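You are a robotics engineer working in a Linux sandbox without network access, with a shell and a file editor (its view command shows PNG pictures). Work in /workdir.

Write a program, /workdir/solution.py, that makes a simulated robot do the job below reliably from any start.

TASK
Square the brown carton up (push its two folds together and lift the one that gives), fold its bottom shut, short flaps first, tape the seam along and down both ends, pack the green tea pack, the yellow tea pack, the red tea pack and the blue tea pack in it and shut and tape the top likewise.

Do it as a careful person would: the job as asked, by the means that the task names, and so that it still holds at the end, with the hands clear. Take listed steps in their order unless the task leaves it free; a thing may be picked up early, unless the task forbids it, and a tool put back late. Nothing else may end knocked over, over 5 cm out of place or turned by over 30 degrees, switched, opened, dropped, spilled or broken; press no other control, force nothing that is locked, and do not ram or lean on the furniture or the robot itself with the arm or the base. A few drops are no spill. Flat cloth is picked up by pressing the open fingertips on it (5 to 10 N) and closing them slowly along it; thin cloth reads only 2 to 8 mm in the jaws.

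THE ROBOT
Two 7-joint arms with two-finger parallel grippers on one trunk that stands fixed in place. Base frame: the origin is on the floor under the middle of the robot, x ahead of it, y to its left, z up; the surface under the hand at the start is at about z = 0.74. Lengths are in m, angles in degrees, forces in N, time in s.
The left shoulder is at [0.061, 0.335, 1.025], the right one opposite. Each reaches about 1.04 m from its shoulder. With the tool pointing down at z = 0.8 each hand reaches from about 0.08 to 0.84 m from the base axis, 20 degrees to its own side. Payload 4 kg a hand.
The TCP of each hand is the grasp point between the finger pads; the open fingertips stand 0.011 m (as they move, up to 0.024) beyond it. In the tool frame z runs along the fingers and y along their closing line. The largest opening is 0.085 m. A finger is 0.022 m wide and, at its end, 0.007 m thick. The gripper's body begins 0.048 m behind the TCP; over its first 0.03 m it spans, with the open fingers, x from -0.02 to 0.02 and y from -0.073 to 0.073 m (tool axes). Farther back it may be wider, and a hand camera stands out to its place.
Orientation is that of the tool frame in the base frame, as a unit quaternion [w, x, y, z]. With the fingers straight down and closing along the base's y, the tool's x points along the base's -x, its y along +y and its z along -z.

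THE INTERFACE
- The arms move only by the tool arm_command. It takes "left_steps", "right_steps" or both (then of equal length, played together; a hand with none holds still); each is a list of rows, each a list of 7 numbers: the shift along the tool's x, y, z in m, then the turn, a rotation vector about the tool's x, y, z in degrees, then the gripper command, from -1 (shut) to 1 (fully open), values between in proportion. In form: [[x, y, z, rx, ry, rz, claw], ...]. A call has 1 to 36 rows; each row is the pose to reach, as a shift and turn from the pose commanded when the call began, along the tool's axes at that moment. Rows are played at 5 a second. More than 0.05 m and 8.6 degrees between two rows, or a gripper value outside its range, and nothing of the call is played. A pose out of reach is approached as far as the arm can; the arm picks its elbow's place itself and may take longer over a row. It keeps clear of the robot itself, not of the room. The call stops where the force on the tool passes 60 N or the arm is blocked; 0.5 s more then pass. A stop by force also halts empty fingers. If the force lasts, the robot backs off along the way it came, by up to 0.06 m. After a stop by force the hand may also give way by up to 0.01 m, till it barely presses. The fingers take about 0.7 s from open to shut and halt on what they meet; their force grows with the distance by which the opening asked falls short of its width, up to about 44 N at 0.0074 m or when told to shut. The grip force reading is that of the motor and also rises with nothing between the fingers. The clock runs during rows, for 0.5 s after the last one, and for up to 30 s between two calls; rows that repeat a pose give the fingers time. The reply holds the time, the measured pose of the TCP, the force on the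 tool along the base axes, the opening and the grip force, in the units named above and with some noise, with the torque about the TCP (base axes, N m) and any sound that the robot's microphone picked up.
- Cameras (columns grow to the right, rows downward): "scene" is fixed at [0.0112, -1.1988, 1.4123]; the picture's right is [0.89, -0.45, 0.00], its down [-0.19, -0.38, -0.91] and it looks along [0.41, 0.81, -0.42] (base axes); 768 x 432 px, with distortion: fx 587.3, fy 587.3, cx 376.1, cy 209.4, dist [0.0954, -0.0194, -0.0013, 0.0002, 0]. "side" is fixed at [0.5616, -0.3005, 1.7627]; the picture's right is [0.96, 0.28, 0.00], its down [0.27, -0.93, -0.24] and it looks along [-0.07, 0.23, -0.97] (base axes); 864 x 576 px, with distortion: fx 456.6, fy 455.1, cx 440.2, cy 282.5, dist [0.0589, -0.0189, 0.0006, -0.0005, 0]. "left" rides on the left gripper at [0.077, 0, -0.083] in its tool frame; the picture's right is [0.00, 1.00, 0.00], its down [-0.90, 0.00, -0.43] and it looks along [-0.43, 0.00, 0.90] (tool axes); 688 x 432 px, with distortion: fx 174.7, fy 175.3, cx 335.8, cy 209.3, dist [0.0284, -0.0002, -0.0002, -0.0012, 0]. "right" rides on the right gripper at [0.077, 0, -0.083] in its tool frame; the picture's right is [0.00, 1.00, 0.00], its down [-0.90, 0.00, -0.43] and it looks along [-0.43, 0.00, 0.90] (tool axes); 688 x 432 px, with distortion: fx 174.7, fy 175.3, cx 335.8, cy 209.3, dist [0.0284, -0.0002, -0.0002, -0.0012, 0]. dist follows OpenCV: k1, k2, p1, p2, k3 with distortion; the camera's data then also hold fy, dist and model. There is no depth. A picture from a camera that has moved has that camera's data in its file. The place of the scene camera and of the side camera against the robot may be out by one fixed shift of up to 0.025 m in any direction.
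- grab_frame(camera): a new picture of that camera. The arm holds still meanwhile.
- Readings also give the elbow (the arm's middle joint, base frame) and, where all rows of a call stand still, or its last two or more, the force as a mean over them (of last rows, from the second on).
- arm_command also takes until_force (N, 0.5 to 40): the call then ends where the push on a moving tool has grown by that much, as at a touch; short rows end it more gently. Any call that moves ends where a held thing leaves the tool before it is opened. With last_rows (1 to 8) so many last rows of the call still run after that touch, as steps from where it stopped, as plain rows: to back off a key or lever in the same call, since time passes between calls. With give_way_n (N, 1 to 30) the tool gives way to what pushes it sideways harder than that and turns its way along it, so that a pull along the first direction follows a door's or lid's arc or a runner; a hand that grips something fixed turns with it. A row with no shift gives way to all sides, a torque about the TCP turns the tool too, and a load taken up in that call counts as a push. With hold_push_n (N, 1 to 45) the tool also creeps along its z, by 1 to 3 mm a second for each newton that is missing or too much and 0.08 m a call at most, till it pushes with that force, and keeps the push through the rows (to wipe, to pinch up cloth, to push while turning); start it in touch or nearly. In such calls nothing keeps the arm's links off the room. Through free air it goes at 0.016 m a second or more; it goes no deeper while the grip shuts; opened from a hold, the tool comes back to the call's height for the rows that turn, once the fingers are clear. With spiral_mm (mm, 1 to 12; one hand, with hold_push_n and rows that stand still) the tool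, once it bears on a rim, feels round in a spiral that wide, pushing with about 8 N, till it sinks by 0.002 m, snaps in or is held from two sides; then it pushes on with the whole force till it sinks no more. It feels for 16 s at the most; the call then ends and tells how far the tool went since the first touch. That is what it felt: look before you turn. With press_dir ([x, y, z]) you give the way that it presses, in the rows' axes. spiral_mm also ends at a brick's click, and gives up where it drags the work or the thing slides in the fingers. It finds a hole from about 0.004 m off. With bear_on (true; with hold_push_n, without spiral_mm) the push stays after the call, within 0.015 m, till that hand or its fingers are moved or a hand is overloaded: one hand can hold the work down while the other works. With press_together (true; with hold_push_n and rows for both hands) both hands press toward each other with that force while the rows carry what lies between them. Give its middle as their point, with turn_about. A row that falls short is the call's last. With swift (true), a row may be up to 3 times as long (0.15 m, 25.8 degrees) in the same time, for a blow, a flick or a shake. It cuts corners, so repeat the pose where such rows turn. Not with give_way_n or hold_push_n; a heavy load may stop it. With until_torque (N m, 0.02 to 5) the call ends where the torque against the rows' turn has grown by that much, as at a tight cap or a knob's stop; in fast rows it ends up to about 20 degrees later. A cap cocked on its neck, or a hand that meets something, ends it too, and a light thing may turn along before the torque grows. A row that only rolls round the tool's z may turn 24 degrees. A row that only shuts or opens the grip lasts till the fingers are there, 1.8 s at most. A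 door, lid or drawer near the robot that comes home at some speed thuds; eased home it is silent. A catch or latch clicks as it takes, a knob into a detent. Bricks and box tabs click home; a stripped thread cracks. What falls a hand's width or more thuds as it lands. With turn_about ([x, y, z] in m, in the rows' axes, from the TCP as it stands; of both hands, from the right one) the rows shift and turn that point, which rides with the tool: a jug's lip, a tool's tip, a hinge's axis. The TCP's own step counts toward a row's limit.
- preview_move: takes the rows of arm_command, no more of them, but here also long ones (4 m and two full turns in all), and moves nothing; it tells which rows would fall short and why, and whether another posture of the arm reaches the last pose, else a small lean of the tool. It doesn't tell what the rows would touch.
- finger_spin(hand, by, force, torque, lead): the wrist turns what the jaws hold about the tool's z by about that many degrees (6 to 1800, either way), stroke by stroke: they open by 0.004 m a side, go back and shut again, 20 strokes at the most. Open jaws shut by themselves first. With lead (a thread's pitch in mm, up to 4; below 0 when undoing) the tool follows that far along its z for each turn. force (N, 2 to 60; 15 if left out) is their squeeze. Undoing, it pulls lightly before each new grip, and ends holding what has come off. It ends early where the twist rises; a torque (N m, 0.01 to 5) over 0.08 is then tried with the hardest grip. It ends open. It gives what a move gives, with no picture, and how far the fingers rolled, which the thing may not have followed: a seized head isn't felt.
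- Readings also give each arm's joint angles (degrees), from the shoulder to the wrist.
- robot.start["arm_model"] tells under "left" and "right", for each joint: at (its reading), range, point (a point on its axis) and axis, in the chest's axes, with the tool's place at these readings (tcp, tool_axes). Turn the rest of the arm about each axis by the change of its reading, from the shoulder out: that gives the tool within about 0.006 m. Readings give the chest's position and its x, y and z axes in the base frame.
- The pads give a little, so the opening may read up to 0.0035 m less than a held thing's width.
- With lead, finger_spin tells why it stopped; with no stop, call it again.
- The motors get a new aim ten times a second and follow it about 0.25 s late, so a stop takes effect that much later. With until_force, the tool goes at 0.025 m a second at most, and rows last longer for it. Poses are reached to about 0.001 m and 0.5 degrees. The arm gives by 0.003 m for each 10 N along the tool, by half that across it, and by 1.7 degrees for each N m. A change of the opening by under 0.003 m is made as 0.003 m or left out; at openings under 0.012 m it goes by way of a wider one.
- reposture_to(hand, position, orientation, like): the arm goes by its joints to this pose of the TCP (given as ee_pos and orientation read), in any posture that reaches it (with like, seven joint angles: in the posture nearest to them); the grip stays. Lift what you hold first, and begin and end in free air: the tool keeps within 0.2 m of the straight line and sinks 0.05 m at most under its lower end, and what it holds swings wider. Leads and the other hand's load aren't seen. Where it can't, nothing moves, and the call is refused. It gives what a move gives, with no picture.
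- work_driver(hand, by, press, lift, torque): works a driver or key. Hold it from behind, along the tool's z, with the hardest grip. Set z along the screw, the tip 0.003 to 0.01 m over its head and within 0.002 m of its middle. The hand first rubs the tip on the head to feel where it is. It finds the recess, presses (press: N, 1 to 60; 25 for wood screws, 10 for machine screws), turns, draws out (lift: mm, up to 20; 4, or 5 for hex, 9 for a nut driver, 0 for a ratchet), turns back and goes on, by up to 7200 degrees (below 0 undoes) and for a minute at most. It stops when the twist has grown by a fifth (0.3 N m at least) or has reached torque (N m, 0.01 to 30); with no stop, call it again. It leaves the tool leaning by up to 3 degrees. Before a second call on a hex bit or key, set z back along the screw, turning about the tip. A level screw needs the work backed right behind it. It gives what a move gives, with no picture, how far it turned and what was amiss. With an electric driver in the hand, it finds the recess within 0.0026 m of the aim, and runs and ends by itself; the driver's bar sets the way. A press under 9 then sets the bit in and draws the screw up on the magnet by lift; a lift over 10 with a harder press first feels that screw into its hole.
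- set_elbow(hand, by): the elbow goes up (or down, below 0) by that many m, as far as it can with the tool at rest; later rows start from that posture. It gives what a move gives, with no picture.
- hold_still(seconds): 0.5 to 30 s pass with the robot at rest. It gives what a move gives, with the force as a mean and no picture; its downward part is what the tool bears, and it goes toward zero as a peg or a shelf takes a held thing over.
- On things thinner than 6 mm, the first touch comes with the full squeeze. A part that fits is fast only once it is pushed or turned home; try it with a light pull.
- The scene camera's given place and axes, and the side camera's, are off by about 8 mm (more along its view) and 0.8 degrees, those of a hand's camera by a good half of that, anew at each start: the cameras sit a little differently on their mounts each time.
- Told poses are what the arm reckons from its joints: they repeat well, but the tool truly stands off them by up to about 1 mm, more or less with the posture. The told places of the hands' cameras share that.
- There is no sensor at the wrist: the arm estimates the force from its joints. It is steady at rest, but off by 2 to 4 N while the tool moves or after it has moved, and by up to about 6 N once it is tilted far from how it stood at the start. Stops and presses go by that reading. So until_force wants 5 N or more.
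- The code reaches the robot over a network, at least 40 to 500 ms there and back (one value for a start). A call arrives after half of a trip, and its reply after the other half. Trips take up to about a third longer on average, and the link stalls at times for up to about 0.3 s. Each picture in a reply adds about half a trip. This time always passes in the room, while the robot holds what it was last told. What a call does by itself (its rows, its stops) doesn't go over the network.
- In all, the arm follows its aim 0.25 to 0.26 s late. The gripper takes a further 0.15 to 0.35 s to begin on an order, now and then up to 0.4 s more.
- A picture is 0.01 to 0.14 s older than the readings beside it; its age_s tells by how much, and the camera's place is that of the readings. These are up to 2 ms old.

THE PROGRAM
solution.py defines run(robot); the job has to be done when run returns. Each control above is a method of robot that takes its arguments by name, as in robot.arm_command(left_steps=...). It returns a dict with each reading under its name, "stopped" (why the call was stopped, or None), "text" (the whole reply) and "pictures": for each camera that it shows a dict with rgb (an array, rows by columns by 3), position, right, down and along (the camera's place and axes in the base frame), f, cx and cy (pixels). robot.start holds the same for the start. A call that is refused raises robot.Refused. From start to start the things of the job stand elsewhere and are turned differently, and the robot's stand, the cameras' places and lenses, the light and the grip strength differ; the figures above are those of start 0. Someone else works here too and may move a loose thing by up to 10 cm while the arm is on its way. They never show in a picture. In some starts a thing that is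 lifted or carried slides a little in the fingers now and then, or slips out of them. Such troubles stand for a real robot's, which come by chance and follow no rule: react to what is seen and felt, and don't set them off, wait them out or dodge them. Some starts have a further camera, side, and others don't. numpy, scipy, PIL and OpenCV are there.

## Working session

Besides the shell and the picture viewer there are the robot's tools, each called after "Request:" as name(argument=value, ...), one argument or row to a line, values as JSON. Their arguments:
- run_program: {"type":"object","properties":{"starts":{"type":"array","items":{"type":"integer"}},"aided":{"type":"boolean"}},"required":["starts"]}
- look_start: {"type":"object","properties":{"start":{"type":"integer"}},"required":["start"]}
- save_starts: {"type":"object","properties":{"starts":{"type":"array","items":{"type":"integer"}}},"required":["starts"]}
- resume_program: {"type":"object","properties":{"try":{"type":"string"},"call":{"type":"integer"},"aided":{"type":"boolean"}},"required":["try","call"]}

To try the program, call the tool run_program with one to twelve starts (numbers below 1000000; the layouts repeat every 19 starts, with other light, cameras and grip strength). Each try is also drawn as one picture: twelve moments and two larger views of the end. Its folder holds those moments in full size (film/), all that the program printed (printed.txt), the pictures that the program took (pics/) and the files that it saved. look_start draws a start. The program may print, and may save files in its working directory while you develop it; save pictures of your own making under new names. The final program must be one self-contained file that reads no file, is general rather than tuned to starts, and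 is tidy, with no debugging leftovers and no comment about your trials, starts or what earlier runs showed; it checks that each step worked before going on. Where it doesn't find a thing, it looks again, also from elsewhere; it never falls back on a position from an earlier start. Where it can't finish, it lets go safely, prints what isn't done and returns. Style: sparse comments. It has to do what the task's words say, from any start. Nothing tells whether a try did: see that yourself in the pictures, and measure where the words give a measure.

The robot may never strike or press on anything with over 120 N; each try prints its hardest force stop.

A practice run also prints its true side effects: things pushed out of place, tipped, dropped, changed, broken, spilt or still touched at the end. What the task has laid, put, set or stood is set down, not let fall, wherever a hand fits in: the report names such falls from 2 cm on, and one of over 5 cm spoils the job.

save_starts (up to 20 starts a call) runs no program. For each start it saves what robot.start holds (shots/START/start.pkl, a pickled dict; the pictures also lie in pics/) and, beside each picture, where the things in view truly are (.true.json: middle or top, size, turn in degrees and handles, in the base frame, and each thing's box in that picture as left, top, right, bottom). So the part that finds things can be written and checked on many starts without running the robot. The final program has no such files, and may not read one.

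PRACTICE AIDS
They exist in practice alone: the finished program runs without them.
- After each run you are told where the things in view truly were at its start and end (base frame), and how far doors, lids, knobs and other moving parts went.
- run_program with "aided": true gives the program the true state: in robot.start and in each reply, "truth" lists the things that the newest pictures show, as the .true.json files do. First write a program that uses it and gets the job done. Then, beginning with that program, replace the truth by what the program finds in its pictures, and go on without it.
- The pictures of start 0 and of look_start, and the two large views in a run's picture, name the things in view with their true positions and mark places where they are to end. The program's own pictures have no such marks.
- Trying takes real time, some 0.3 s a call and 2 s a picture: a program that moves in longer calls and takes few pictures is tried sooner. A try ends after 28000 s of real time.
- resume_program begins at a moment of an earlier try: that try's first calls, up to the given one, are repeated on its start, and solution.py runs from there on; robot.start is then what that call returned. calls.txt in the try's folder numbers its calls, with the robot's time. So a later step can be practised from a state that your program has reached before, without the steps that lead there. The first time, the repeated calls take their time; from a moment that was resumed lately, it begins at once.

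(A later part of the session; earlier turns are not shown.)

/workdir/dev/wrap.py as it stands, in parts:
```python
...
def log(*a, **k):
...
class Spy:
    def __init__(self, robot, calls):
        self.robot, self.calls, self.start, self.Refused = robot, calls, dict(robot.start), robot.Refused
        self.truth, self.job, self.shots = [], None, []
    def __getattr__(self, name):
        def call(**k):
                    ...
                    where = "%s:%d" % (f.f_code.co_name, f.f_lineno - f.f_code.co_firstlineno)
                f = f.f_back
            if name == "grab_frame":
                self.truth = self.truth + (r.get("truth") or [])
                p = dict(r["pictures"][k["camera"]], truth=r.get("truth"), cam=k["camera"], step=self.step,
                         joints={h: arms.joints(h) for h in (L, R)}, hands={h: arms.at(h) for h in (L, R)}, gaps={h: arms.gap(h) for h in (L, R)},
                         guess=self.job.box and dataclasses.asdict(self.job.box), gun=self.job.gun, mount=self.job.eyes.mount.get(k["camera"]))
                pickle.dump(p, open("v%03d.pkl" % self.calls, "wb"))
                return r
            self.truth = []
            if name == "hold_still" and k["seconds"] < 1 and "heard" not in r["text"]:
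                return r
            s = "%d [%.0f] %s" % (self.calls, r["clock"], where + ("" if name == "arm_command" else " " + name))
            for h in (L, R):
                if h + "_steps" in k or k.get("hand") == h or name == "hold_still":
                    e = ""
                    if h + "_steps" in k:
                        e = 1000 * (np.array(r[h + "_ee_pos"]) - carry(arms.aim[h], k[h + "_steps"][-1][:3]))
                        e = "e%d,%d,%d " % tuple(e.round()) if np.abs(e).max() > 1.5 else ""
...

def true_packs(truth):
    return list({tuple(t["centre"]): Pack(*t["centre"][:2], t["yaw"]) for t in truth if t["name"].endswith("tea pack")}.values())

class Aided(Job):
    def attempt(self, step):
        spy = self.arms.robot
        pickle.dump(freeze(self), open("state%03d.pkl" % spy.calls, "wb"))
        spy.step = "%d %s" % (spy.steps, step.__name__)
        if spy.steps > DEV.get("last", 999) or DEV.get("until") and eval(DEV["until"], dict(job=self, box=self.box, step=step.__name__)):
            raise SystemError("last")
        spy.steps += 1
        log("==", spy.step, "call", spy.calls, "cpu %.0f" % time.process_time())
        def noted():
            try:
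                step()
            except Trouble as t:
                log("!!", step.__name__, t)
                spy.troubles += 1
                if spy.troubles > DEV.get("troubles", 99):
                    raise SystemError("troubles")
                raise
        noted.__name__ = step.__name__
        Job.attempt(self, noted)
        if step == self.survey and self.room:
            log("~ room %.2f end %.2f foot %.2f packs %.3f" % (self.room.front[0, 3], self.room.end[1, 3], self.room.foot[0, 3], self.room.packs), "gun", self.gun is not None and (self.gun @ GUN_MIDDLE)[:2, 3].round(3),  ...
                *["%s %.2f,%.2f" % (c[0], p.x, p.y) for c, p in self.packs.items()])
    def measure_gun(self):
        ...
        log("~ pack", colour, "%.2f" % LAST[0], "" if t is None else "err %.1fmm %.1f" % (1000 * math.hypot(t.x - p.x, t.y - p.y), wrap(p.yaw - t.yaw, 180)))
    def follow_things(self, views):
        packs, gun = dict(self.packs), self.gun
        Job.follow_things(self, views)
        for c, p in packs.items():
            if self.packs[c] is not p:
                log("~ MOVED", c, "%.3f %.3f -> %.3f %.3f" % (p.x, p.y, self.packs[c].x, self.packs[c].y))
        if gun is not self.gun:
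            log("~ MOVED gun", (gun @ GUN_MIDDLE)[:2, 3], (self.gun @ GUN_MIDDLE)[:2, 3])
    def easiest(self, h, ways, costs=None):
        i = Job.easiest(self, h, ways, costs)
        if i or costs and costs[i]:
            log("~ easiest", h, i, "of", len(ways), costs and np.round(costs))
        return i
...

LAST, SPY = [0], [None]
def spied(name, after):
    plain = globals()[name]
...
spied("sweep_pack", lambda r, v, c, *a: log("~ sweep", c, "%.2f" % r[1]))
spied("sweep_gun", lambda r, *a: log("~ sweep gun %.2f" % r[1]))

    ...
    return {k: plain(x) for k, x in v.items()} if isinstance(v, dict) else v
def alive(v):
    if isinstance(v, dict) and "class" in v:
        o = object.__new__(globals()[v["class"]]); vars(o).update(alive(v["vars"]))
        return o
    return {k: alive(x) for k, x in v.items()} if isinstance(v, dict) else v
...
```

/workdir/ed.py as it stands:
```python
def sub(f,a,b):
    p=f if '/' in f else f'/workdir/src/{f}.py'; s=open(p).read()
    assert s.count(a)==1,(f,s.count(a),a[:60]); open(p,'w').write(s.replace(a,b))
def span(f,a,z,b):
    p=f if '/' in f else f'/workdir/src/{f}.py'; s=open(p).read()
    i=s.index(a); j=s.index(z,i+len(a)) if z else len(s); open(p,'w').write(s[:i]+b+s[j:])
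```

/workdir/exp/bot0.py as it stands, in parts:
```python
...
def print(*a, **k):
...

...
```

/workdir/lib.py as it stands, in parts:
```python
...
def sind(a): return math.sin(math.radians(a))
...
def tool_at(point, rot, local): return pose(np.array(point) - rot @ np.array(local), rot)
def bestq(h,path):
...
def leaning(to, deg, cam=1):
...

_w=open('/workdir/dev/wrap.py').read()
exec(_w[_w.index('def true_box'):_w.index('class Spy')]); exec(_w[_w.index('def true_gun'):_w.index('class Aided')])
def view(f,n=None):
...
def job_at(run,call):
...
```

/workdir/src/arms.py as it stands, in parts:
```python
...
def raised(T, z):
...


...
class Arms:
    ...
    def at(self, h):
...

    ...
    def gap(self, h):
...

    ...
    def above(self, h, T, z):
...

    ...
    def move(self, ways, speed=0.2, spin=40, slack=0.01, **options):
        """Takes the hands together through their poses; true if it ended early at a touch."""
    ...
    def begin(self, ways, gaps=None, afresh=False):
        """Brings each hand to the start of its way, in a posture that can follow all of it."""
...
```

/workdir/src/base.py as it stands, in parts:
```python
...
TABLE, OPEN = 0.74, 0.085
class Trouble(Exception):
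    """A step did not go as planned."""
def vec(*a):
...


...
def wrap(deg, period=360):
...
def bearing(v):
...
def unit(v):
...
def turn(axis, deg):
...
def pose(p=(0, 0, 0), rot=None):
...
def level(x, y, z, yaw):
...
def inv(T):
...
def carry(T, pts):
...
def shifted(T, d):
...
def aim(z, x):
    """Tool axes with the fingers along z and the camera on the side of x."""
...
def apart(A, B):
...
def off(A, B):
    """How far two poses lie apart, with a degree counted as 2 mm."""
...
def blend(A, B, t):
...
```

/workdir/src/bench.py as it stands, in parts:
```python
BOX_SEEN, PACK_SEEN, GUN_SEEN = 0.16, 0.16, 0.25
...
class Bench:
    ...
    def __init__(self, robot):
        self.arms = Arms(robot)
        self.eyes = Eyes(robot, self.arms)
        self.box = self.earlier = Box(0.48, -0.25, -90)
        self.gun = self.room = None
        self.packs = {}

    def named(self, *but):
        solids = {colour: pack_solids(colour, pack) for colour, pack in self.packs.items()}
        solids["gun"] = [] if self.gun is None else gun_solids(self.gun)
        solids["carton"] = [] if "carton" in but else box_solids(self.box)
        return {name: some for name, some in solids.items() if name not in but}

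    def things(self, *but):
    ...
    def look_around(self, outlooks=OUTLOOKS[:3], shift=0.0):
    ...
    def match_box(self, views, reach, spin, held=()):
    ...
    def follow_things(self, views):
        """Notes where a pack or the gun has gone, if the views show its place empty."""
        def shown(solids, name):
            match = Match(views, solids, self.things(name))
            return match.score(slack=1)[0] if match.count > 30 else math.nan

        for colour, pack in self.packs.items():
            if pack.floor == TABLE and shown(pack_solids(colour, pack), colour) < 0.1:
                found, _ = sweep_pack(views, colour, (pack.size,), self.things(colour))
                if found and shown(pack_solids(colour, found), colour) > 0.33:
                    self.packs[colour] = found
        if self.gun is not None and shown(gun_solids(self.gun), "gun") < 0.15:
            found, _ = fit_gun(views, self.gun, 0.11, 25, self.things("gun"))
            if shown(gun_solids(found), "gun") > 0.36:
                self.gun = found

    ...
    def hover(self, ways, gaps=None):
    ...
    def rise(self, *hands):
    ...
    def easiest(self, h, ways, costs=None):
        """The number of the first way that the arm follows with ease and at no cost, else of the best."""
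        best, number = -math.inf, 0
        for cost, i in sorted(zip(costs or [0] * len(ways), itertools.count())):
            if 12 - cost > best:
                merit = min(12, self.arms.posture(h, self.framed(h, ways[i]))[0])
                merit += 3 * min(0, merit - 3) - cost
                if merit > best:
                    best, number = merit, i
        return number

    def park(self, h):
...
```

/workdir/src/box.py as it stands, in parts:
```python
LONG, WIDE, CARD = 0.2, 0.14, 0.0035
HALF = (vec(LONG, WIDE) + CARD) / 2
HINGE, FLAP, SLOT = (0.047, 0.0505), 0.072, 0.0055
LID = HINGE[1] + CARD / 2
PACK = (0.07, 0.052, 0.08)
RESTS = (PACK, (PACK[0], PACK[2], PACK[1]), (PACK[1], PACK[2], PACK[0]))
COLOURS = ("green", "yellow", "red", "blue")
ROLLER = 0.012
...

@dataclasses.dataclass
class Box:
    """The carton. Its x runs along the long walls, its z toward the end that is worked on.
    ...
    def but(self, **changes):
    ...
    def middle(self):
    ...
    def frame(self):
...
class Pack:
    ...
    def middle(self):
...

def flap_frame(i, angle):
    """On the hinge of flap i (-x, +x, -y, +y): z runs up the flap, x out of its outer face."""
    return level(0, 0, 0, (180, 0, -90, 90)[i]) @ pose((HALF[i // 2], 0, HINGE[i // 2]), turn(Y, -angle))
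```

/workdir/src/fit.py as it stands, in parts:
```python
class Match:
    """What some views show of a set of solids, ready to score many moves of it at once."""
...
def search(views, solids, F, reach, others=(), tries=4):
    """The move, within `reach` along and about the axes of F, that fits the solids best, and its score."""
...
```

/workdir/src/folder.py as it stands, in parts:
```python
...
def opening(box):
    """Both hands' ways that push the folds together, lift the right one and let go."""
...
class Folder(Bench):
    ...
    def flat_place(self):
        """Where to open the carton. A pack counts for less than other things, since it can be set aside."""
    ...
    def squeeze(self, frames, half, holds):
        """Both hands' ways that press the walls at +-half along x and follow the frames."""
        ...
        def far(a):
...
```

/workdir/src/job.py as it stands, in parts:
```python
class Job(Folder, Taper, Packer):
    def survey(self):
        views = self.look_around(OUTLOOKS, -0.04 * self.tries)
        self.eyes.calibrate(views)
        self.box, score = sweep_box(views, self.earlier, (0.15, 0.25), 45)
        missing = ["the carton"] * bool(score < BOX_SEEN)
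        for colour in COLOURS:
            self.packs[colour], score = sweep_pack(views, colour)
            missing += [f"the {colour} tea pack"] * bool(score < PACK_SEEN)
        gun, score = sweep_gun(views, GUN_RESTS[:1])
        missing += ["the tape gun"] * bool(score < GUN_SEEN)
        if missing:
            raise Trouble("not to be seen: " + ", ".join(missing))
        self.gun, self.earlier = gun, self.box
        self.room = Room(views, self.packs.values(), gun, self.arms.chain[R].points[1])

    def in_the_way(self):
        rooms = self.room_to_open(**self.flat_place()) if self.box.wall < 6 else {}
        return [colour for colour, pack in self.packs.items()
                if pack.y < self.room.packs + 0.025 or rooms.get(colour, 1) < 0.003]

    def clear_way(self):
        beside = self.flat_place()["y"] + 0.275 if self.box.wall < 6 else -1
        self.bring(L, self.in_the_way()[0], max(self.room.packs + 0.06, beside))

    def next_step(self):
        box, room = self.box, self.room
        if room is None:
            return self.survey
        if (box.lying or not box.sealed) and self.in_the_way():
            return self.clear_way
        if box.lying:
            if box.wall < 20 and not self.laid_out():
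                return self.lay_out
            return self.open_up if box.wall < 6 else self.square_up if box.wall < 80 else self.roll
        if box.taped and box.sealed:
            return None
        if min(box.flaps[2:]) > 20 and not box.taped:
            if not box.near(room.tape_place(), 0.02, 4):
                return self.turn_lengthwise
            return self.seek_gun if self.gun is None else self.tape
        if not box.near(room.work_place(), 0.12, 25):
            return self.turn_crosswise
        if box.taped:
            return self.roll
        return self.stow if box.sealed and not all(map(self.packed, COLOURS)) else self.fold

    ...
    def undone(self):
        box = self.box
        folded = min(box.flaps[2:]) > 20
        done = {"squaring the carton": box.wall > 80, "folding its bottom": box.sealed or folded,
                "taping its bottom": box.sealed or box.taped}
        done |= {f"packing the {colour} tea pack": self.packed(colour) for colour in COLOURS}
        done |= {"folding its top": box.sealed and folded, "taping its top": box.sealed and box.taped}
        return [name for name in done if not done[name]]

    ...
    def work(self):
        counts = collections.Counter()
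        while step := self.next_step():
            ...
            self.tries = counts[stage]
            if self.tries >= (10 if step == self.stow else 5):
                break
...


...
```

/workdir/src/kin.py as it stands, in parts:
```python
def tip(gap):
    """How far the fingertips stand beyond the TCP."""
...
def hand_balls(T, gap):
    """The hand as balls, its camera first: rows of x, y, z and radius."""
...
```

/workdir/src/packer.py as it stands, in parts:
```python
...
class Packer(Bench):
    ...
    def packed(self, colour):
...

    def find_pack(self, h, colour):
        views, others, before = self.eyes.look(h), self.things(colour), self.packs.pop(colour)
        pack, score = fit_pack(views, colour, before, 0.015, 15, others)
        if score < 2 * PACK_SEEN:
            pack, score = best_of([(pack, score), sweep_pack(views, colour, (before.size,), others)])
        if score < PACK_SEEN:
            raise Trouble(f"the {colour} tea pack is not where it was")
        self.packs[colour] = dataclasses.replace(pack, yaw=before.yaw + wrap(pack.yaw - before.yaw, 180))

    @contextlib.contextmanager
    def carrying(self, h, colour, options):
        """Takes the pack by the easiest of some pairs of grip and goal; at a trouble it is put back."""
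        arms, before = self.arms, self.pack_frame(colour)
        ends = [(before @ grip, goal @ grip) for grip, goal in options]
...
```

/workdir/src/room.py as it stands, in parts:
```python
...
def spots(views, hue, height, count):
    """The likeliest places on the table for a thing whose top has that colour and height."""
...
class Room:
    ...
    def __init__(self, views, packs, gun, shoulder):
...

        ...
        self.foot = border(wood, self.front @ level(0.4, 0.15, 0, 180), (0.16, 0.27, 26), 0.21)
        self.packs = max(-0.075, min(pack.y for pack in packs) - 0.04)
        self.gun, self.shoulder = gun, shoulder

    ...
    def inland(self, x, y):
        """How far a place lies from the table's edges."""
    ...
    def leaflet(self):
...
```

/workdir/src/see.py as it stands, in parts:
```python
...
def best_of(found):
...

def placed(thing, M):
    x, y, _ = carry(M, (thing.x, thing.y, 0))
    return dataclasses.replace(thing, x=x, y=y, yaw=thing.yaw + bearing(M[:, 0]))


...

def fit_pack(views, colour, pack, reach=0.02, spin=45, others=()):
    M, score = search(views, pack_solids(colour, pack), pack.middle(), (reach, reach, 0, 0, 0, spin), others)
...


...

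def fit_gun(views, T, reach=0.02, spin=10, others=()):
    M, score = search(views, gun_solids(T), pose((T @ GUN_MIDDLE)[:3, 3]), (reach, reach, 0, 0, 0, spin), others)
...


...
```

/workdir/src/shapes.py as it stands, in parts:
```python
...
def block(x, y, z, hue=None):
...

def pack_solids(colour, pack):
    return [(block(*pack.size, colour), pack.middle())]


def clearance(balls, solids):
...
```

```bash
cd /workdir; cp -r src tmp/src_048; ./py - <<'E'
from ed import *
sub('box','RESTS = (PACK, (PACK[0], PACK[2], PACK[1]), (PACK[1], PACK[2], PACK[0]))\n','''RESTS = [np.eye(3), turn(X, 90), turn(Y, 90)]
TILTS = [turn(X, a) @ rest for rest in (np.eye(3), turn(Z, 90), turn(Y, 90)) for a in range(15, 76, 15)]
''')
span('box','@dataclasses.dataclass\nclass Pack','def flap_frame','''def extent(T):
    """Half the size of a tea pack along the axes of the frame in which its pose is given."""
    return np.abs(T[:3, :3]) @ PACK / 2


def resting(x, y, yaw, rest=RESTS[0], floor=TABLE):
    return level(x, y, floor + extent(rest)[2], yaw) @ pose(rot=rest)


''')
sub('shapes','''def pack_solids(colour, pack):
    return [(block(*PACK, colour), pack.middle())]''','''def pack_solids(colour, T):
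    return [(block(*PACK, colour), T)]''')
sub('room','min(pack.y for pack in packs)','min(T[1, 3] for T in packs)')
sub('see','''def placed(thing, M):
    x, y, _ = carry(M, (thing.x, thing.y, 0))
    return dataclasses.replace(thing, x=x, y=y, yaw=thing.yaw + bearing(M[:, 0]))''','''def placed(box, M):
    x, y, _ = carry(M, (box.x, box.y, 0))
    return box.but(x=x, y=y, yaw=box.yaw + bearing(M[:, 0]))''')
span('see','def fit_pack','def fit_gun','''def fit_pack(views, colour, T, reach=0.02, spin=45, others=()):
    M, score = search(views, pack_solids(colour, T), pose(T[:3, 3]), (reach, reach, 0, 0, 0, spin), others)
    return M @ T, score


def sweep_pack(views, colour, rests, others=()):
    return best_of(fit_pack(views, colour, resting(x, y, yaw, rest), 0.03, others=others)
                   for rest in rests for x, y, _ in spots(views, colour, 2 * extent(rest)[2], 5) for yaw in (0, 90))


def sweep_inside(views, colour, box, others):
    """Looks for a pack on the carton's floor and on top of the packs in it."""
    return best_of(fit_pack(views, colour, resting(x, y, yaw, rest, TABLE + 2 * CARD + under), 0.045, others=others)
                   for x, y, _ in carry(box.middle(), (-0.035 * X, 0.035 * X))
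                   for rest in RESTS for yaw in (0, 90) for under in (0, PACK[2]))


def or_tilted(views, colour, found, others):
    """What was found, or a pack that leans on something there if that fits clearly better."""
    T, score = found
    if T is None:
        return found
    tilted, _ = best_of(fit_pack(views, colour, resting(*T[:2, 3], yaw, rest, TABLE + CARD), 0.025, others=others)
                        for rest in TILTS for yaw in (0, 90, 180, 270))
    choices = [(T, 1.25 * score)]
    for start in (T, tilted):
        M, score = search(views, pack_solids(colour, start), pose(start[:3, 3]), (0.004, 0.004, 0.015, 10, 10, 5), others)
        choices.append((M @ start, score))
    T, score = best_of(choices)
    return T, score / 1.25


''')
sub('bench','''        self.packs = {}
''','''        self.packs, self.stowed = {}, {}
''')
sub('bench','''        solids = {colour: pack_solids(colour, pack) for colour, pack in self.packs.items()}
''','''        packs = self.packs | {colour: self.box.middle() @ T for colour, T in self.stowed.items()}
        solids = {colour: pack_solids(colour, T) for colour, T in packs.items()}
''')
span('bench','        for colour, pack in self.packs.items():\n            if pack.floor','        if self.gun is not None and shown','''        for colour, T in self.packs.items():
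            if shown(pack_solids(colour, T), colour) < 0.1:
                found, score = sweep_pack(views, colour, RESTS, self.things(colour))
                if score and shown(pack_solids(colour, found), colour) > 0.33:
                    self.packs[colour] = found
''')
sub('bench','''        for cost, i in sorted(zip(costs or [0] * len(ways), itertools.count())):''','''        for cost, i in sorted(zip(costs or [0] * len(ways), itertools.count()))[:90]:''')
sub('job','sweep_pack(views, colour)','sweep_pack(views, colour, RESTS[:1])')
sub('job','''        return [colour for colour, pack in self.packs.items()
                if pack.y < self.room.packs + 0.025 or rooms.get(colour, 1) < 0.003]''','''        return [c for c in COLOURS
                if c not in self.packs or self.packs[c][1, 3] < self.room.packs + 0.025 or rooms.get(c, 1) < 0.003]''')
sub('job','''        beside = self.flat_place()["y"] + 0.275 if self.box.wall < 6 else -1
        self.bring(L, self.in_the_way()[0], max(self.room.packs + 0.06, beside))
''','''        colour = self.in_the_way()[0]
        if colour not in self.packs:
            return self.seek_pack(colour)
        beside = self.flat_place()["y"] + 0.275 if self.box.wall < 6 else -1
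        self.bring(L, colour, max(self.room.packs + 0.06, beside))
''')
sub('job','not all(map(self.packed, COLOURS))','len(self.stowed) < len(COLOURS)')
sub('job','self.packed(colour) for','colour in self.stowed for')
sub('job','(10 if step == self.stow else 5)','(14 if step in (self.stow, self.clear_way) else 5)')
open('src/packer.py','w').write('''

SLOTS = ((-1, 1), (1, 1), (-1, -1), (1, -1))
CARRY = TABLE + 0.28


def pack_grip(back, closing):
    """A tool pose in the pack's frame, with the hand toward `back` and the fingers closing along an axis."""
    depth = (vec(*PACK) / 2 / (np.abs(back) + 1e-9)).min() - 0.006
    return pose(depth * back, aim(-back, np.cross(back, closing)))


def pack_grips(T):
    """Grips from above on a pack with that pose."""
    for closing in (X, -X, Y, -Y, Z, -Z):
        if abs(T[2, :3] @ closing) < 0.5:
            top = unit(T[2, :3] - closing * (T[2, :3] @ closing))
            for lean, askew in itertools.product(range(-45, 46, 15), (0, 12, -12)):
                yield pack_grip(turn(closing, lean) @ top, closing) @ pose(rot=turn(X, askew))


def squared(grip):
    """The grip once the pack has turned to lie flat on the pads."""
    closing = np.round(grip[:3, 1])
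    return pose(grip[:3, 3], aim(np.cross(grip[:3, 0], closing), grip[:3, 0]))


def rest_for(grip):
    """How a pack in that grip is best set down: upright if the hand can lean so far."""
    back = -grip[:3, 2] * (1, 1, 1.1)
    k = np.abs(back).argmax()
    return aim(np.sign(back[k]) * np.eye(3)[k], np.round(grip[:3, 1])).T


def width(grip):
    return PACK[np.abs(grip[:3, 1]).argmax()]


def corner(T):
    return tuple(np.sign(T[:2, 3]))


class Packer(Bench):
    """The steps with the tea packs. The poses of those that are stowed are kept in the carton's frame."""

    grip = sits = None

    def inside(self, T):
        return self.box.sealed and (np.abs((inv(self.box.middle()) @ T)[:2, 3]) < HALF).all()

    def lack(self, T, colour, gap=OPEN):
        """By how many mm the hand lacks room at that pose and just before it."""
        balls = np.vstack([hand_balls(at, gap) for at in (T, T @ pose(-0.04 * Z), shifted(T, 0.06 * Z))])
        return 1000 * max(0, 0.003 - clearance(balls, self.things(colour) + self.room.leaflet()))

    def look_inside(self):
        self.park(L)
        views = []
        for end, row in ((-1, 1), (1, 1), (1, -1), (-1, -1)):
            over = self.box.middle() @ pose((0.06 * end, 0.035 * row + 0.05, 0), leaning(-Y, -15))
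            self.arms.begin({R: [raised(over, TABLE + 0.22)]}, {R: OPEN})
            views += self.eyes.look(R)
        return views

    def seek_pack(self, colour):
        """Looks for a pack that has fallen, on the table and in the carton."""
        def on_table(shift):
            views = self.look_around(shift=shift)
            self.match_box(views, 0.05, 10)
            self.follow_things(views)
            return views, sweep_pack(views, colour, RESTS, self.things())

        def in_carton():
            views = self.look_inside()
            self.match_box(views, 0.15, 15)
            return views, sweep_inside(views, colour, self.box, self.things())

        looks = [functools.partial(on_table, shift) for shift in (0, 0.08)]
        if self.box.sealed and not self.box.lying:
            looks.insert(0 if self.inside(self.arms.at(R)) else 1, in_carton)
        found = []
        for look in looks:
            views, first = look()
            T, score = first if first[1] < 0.05 else or_tilted(views, colour, first, self.things())
            if score > PACK_SEEN and self.inside(T) == (look == in_carton):
                found.append((T, score))
                if score > 1.5 * PACK_SEEN:
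                    break
        if not found:
            raise Trouble(f"the {colour} tea pack is not to be seen")
        self.packs[colour] = best_of(found)[0]

    def find_pack(self, h, colour):
        views, others, before = self.eyes.look(h), self.things(colour), self.packs.pop(colour)
        T, score = fit_pack(views, colour, before, 0.015, 15, others)
        if score < 2 * PACK_SEEN and not self.inside(before):
            T, score = best_of([(T, 1.1 * score), sweep_pack(views, colour, RESTS, others)])
        if score < PACK_SEEN:
            raise Trouble(f"the {colour} tea pack is not where it was")
        self.packs[colour] = T
        if apart(before, T)[0] > 0.015 or off(before, T) > 0.04:
            raise Trouble(f"the {colour} tea pack has been moved")
        return T

    def descend(self, h, T, colour, speed=0.2):
        """Goes down to that pose, by touch if there is little room."""
        if self.lack(T, colour, self.arms.gap(h)) < 6:
            self.arms.move({h: T}, speed)
        elif self.arms.move({h: T}, until_force=10):
            raise Trouble(f"the hand has no room at the {colour} tea pack")

    @contextlib.contextmanager
    def carrying(self, h, colour, options, costs=None):
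        """Takes the pack by the easiest of some pairs of grip and goal; at a trouble it is put back."""
        arms = self.arms
        ends = [(self.packs[colour] @ grip, goal @ squared(grip)) for grip, goal in options]
        ways = [[A, arms.above(h, A, CARRY), arms.above(h, B, CARRY), B] for A, B in ends]
        best = self.easiest(h, ways, costs)
        grip, goal = options[best]
        self.park(L if h == R else R)
        self.hover({h: ways[best]}, {h: min(OPEN, width(grip) + 0.015)})
        self.descend(h, ways[best][0] @ pose(-0.06 * Z), colour)
        F = self.find_pack(h, colour)
        self.descend(h, F @ grip @ pose(-0.03 * Z), colour)
        self.descend(h, F @ grip, colour, 0.1)
        arms.grip({h: width(grip) - 0.0035})
        if arms.squeeze(h) < 16:
            arms.grip({h: width(grip) - 0.007})
        if not self.holds(h):
            raise Trouble(f"the fingers missed the {colour} tea pack")
        del self.packs[colour]
        self.grip, tool = squared(grip), arms.at(h)
        held = tool @ inv(self.grip)
        M, _ = search(self.eyes.look(h), pack_solids(colour, held), tool, (0.005, 0.003, 0.005, 0, 0, 0))
        self.sits = inv(tool) @ M @ held
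        try:
            yield goal
        except Trouble:
            if self.holds(h):
                arms.move({h: arms.above(h, arms.aim[h], CARRY)})
                arms.begin({h: [arms.above(h, F @ self.grip, CARRY), F @ self.grip]})
                self.set_down(h, colour, F)
                self.packs[colour] = F
            raise

    def holds(self, h):
        return self.arms.gap(h) > self.arms.opening[h] + 0.0012

    def check_hold(self, h, colour):
        if not self.holds(h):
            raise Trouble(f"the {colour} tea pack slipped out of the fingers")

    def measure_pack(self, h, colour):
        """Looks how far the pack has slid in the fingers since they took it."""
        views, tool = self.eyes.look(h), self.arms.at(h)
        self.check_hold(h, colour)
        solids, grip = pack_solids(colour, tool @ self.sits), self.grip
        best = max(PACK_SEEN, Match(views, solids).score()[0])
        for reach in ((0.004, 0, 0.02, 0, 0, 0), (0.02, 0, 0.02, 0, 30, 0)):
            M, score = search(views, solids, tool, reach)
            if score > 1.3 * best:
                best, self.grip = score, grip @ inv(M @ tool) @ tool
        return views

    def set_down(self, h, colour, goal):
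        arms, T = self.arms, goal @ self.grip
        arms.move({h: [arms.above(h, T, arms.aim[h][2, 3]), shifted(T, 0.014 * Z)]}, 0.12)
        self.check_hold(h, colour)
        arms.move({h: shifted(T, -0.003 * Z)}, 0.015, until_force=6)
        arms.grip({h: arms.gap(h) + 0.013})
        arms.move({h: T @ pose(-0.045 * Z)}, 0.08)

    def free_spot(self, colour, least):
        """A place that both hands reach, with room around it and its y over `least`."""
        shoulder, others = self.room.shoulder, self.things(colour) + self.room.leaflet()

        def merit(p):
            room = min(clearance(np.array([(*p, TABLE + z, 0) for z in (0.005, 0.05)]), others), self.room.inland(*p) + 0.02)
            return 3 * min(room, 0.085) - max(0, math.dist(p, shoulder[:2]) - 0.64) - 0.02 * math.dist(p, (0.42, self.box.y))
        return max(itertools.product(np.arange(0.3, 0.66, 0.015), np.arange(least, 0.3, 0.015)), key=merit)

    def bring(self, h, colour, least=-0.18):
        """Sets the pack down in a free spot, upright if it can."""
        def cost(grip):
            T = F @ grip
            return (self.lack(T, colour, width(grip) + 0.015) + 5 * (1 + T[2, 2]) + 6 * abs(T[2, 1])
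                    + 6 * (abs(rest_for(grip)[2, 2]) < 0.5) + 10 * (width(grip) > 0.075))

        arms, F = self.arms, self.packs[colour]
        spot, grips = self.free_spot(colour, max(least, self.box.y + 0.15)), list(pack_grips(F))
        grip = grips[self.easiest(h, [[F @ grip] for grip in grips], [cost(grip) for grip in grips])]
        goals = [resting(*spot, yaw, rest_for(grip)) for yaw in (0, 180, 45, -135, -45, 135, 90, -90)]
        costs = [self.lack(G @ squared(grip), colour) + 3 * (not self.top_grips(G, colour)) for G in goals]
        height = TABLE + 0.2 if F[1, 3] > self.box.y + 0.15 else CARRY
        with self.carrying(h, colour, [(grip, G) for G in goals], costs) as goal:
            arms.move({h: arms.above(h, arms.aim[h], height)})
            arms.begin({h: [arms.above(h, goal @ self.grip, height), goal @ self.grip]})
            self.measure_pack(h, colour)
            self.set_down(h, colour, goal)
        self.packs[colour] = goal
        self.rise(h)

    def top_grips(self, T, colour):
        """The grips by which a pack that stands so can go into the carton."""
        grips = [pack_grip(np.sign(T[2, 2]) * Z, closing) for closing in (X, -X) if abs(T[2, 2]) > 0.98]
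        return [grip for grip in grips if self.lack(T @ grip, colour) < 5]

    def free_slots(self):
        return [slot for slot in SLOTS if slot not in map(corner, self.stowed.values())]

    def release_pose(self):
        """Where the hand lets go of the next pack, tilted so that it clears the end flap."""
        end, row = self.free_slots()[0]
        taken = max((row * T[1, 3] + extent(T)[1] for T in self.stowed.values() if end * T[0, 3] > 0), default=-1)
        spot = 0.0425 * end, row * np.clip((taken + WIDE / 2) / 2, 0.0315, 0.04), PACK[2] / 2 + 0.005 + 2 * CARD - LID
        return self.box.middle() @ pose(spot, turn(Y, -9 * end)) @ pack_grip(Z, -row * X)

    def drag(self, colour, goal):
        """Slides the pack with two fingertips on its top."""
        F = self.packs.pop(colour)
        top = F[:3, 3] + extent(F)[2] * Z
        touches = [tool_at(top, leaning(turn(Z, yaw) @ X, lean), (off_centre, 0, tip(0.03) + (0.011 + off_centre) * sind(lean)))
                   for yaw in range(0, 360, 15) for lean in (0, 10, 20) for off_centre in (0, 0.012, -0.012)]
        ways = [[T, goal @ inv(F) @ T] for T in touches]
        way = ways[self.easiest(R, ways, [self.lack(A, colour, 0.03) + 0.4 * self.lack(B, colour, 0.03) for A, B in ways])]
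        self.park(L)
        self.hover({R: way}, {R: 0.03})
        self.descend(R, shifted(way[0], 0.008 * Z), colour)
        self.arms.move({R: [shifted(T, -0.003 * Z) for T in way]}, 0.03, 20)
        self.rise(R)

    def settle(self, colour):
        """Counts a pack in the carton as stowed, or else moves it so that the others and the flaps have room."""
        T = inv(self.box.middle()) @ self.packs[colour]
        low = T[2, 3] + extent(T)[2] < HINGE[0] - CARD / 2
        flat = np.abs(T[2, :3]).max() > 0.98
        aside = corner(T) in self.free_slots() and (np.abs(T[:2, 3]) - extent(T)[:2] > (0, -0.011)).all()
        if low and (aside or len(self.stowed) == len(COLOURS) - 1):
            self.stowed[colour] = T
            del self.packs[colour]
        elif low and flat:
            slot = max(self.free_slots(), key=lambda s: s @ T[:2, 3])
            rot = turn(Z, -wrap(bearing(T[:, np.abs(T[2, :3]).argmin()]), 90)) @ T[:3, :3]
            spot = slot * np.minimum(HALF - CARD - extent(rot)[:2], (0.052, 0.036))
            self.drag(colour, self.box.middle() @ pose((*spot, T[2, 3]), rot))
        else:
            self.bring(R, colour)

    def stow(self):
        arms = self.arms
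        colour = next(c for c in COLOURS if c not in self.stowed)
        if colour not in self.packs:
            return self.seek_pack(colour)
        F = self.packs[colour]
        if self.inside(F):
            return self.settle(colour)
        if math.dist(F[:2, 3], self.room.shoulder[:2]) > 0.68:
            return self.bring(L, colour)
        if not self.top_grips(F, colour):
            return self.bring(R, colour)
        with self.carrying(R, colour, [(grip, self.release_pose() @ inv(grip)) for grip in self.top_grips(F, colour)]):
            before, grip = self.box.middle(), self.grip
            arms.move({R: arms.above(R, arms.aim[R], CARRY)})
            arms.begin({R: [raised(self.release_pose(), CARRY), self.release_pose()]})
            views = self.measure_pack(R, colour)
            if off(grip, self.grip) > 0.025:
                raise Trouble(f"the {colour} tea pack slid in the fingers")
            if not self.match_box(views, 0.15, 15, pack_solids(None, arms.at(R) @ inv(self.grip))):
                raise Trouble("the carton was not where it had been left")
            if off(before, self.box.middle()) < 0.008:
                self.box = placed(self.box, blend(before, self.box.middle(), 0.5) @ inv(self.box.middle()))
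            goal = self.release_pose() @ inv(grip)
            self.set_down(R, colour, goal)
        self.rise(R)
        goal = resting(*goal[:2, 3], self.box.yaw, floor=TABLE + 2 * CARD)
        T, score = fit_pack(self.eyes.look(R), colour, goal, 0.025, 25, self.things())
        if score < 1.3 * PACK_SEEN or apart(T, goal)[0] > 0.013:
            raise Trouble(f"the {colour} tea pack is not in its place in the carton")
        self.packs[colour] = T
        self.settle(colour)
''')
span('dev/wrap.py','def true_packs','class Aided','''def true_packs(truth):
    return list({tuple(t["centre"]): t for t in truth if t["name"].endswith("tea pack")}.values())

def pack_err(T):
    t = min(true_packs(SPY[0].truth), key=lambda q: math.dist(q["centre"], T[:3, 3]), default=None)
    return "" if t is None else "err %.1fmm %.1f" % (1000 * math.dist(t["centre"], T[:3, 3]), math.degrees(math.acos(min(1, abs(T[2, 2])))) - abs(wrap(t.get("tilt", 0), 180)))

''')
sub('dev/wrap.py','(c[0], p.x, p.y)','(c[0], *p[:2, 3])')
span('dev/wrap.py','    def find_pack','    def follow_things','''    def find_pack(self, h, colour):
        T = Job.find_pack(self, h, colour)
        log("~ pack", colour, "%.2f" % LAST[0], pack_err(T))
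        return T
    def seek_pack(self, colour):
        Job.seek_pack(self, colour)
        T = self.packs[colour]
        log("~ FOUND", colour, T[:3, 3].round(3), np.abs(T[2, :3]).round(2), "in" * bool(self.inside(T)), pack_err(T))
    def settle(self, colour):
        T = inv(self.box.middle()) @ self.packs[colour]
        log("~ stowed %.2f" % LAST[0], (1000 * T[:3, 3]).round(), (1000 * extent(T)).round(), pack_err(self.packs[colour]).replace("err", "e"))
        Job.settle(self, colour)
''')
sub('dev/wrap.py','''"%.3f %.3f -> %.3f %.3f" % (p.x, p.y, self.packs[c].x, self.packs[c].y))''','p[:3, 3].round(3), self.packs[c][:3, 3].round(3), pack_err(self.packs[c]))')
span('dev/wrap.py','        if i or costs and costs[i]:','\nLAST, SPY','''        if costs and len(ways) > 1 and costs[i]:
            log("~ easiest", h, i, "of", len(ways), "cost %.1f least %.1f" % (costs[i], min(costs)))
        return i
''')
sub('dev/wrap.py','spied("sweep_gun"','''spied("sweep_inside", lambda r, v, c, *a: log("~ inside", c, "%.2f" % r[1]))
spied("or_tilted", lambda r, v, c, *a: log("~ tilted", c, "%.2f" % r[1]))
spied("sweep_gun"''')
sub('dev/wrap.py','''def alive(v):
''','''def alive(v):
    if isinstance(v, dict) and v.get("class") == "Pack":
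        return resting(v["vars"]["x"], v["vars"]["y"], v["vars"]["yaw"])
''')
# truth watch: things that move while no hand is meant to touch them
sub('dev/wrap.py','''            log(s)
            return r
''','''            log(s)
            now = {(t["name"][-4:].strip(), *np.round(t["centre"], 3).tolist(), round(t["yaw"])) for t in r.get("truth") or [] if t["name"].endswith(("pack", "gun", "leaflet")) and abs(t["centre"][2] - 0.787) > 0.002}
            for n in now:
                meant = {"pack": ("stow", "clear_way", "probe"), "gun": ("tape", "probe", "right_gun")}.get(n[0], ()) + ("survey",)
                known = [k for k in self.known if k[0] == n[0]]
                if self.step.split()[1] not in meant and known and not any(math.dist(n[1:4], k[1:4]) < 0.004 for k in known):
                    log("~ BUMP", n)
            self.known |= now
            return r
''')
sub('dev/wrap.py','self.truth, self.job, self.shots = [], None, []','self.truth, self.job, self.known = [], None, set()')
sub('./sm',"'~ MOVED')","'~ MOVED','~ BUMP','~ FOUND')")
E
./mk && ./py - <<'E'
from lib import *
import time
print(pack_grip(Z,X)); print(level(0,0,.034,0)@pose(rot=leaning(-Y,0)))
j=job_at('48_start26',182)
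old=j.box.middle() @ pose((0.0425*-1, 0.031, PACK[2] / 2 + 0.005 + 2 * CARD - LID), turn(Y, 9) @ turn(Z, 180))@level(0,0,.034,0)@pose(rot=leaning(-Y,0))
print(apart(old,j.release_pose()))
t=time.process_time(); F=j.packs['red']; print([round(j.lack(F@g,'red')) for g in pack_grips(F)][:30], time.process_time()-t)
for end,row in SLOTS:
    over=j.box.middle() @ pose((0.06 * end, 0.035 * row + 0.05, 0), leaning(-Y, -15)); T=raised(over,TABLE+.22)
    print(carry(inv(j.box.middle())@T,(.077,0,-.083)), (inv(j.box.middle())@T)[:3,:3]@(-.43,0,.9), bestq(R,[T])[0])
for lean in (0,20):
  for oc in (.012,-.012):
    T=tool_at((0,0,0), leaning(X, lean), (oc, 0, tip(0.03) + (0.011 + oc) * sind(lean))); print(carry(T,[(.011,0,tip(.03)),(-.011,0,tip(.03))])[:,2])
E
```

```text
Traceback (most recent call last):
  File "<stdin>", line 15, in <module>
  File "/workdir/ed.py", line 3, in sub
    assert s.count(a)==1,(f,s.count(a),a[:60]); open(p,'w').write(s.replace(a,b))
           ^^^^^^^^^^^^^
AssertionError: ('shapes', 0, 'def pack_solids(colour, pack):\n    return [(block(*PACK, col')
Traceback (most recent call last):
  File "<stdin>", line 3, in <module>
  File "/workdir/src/packer.py", line 8, in pack_grip
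    return level(0, 0, PINCH, yaw) @ pose(rot=leaning(-Y, lean))
           ~~~~~^^^^^^^^^^^^^^^^^^
  File "/workdir/src/base.py", line 61, in level
    return pose((x, y, z), turn(Z, yaw))
                           ~~~~^^^^^^^^
  File "/workdir/src/base.py", line 49, in turn
    return Rot.from_rotvec(unit(axis) * math.radians(deg)).as_matrix()
                                        ~~~~~~~~~~~~^^^^^
TypeError: only length-1 arrays can be converted to Python scalars
```

```bash
cd /workdir; d=$(ls -dt /tmp/bash_jobs.$UID/* | head -3); ls $d; diff -r src tmp/src_048 | grep -c '^[<>]'; diff -rq src tmp/src_048
```

```text
pid
stderr
stdout
waiter
18
Files src/box.py and tmp/src_048/box.py differ
```

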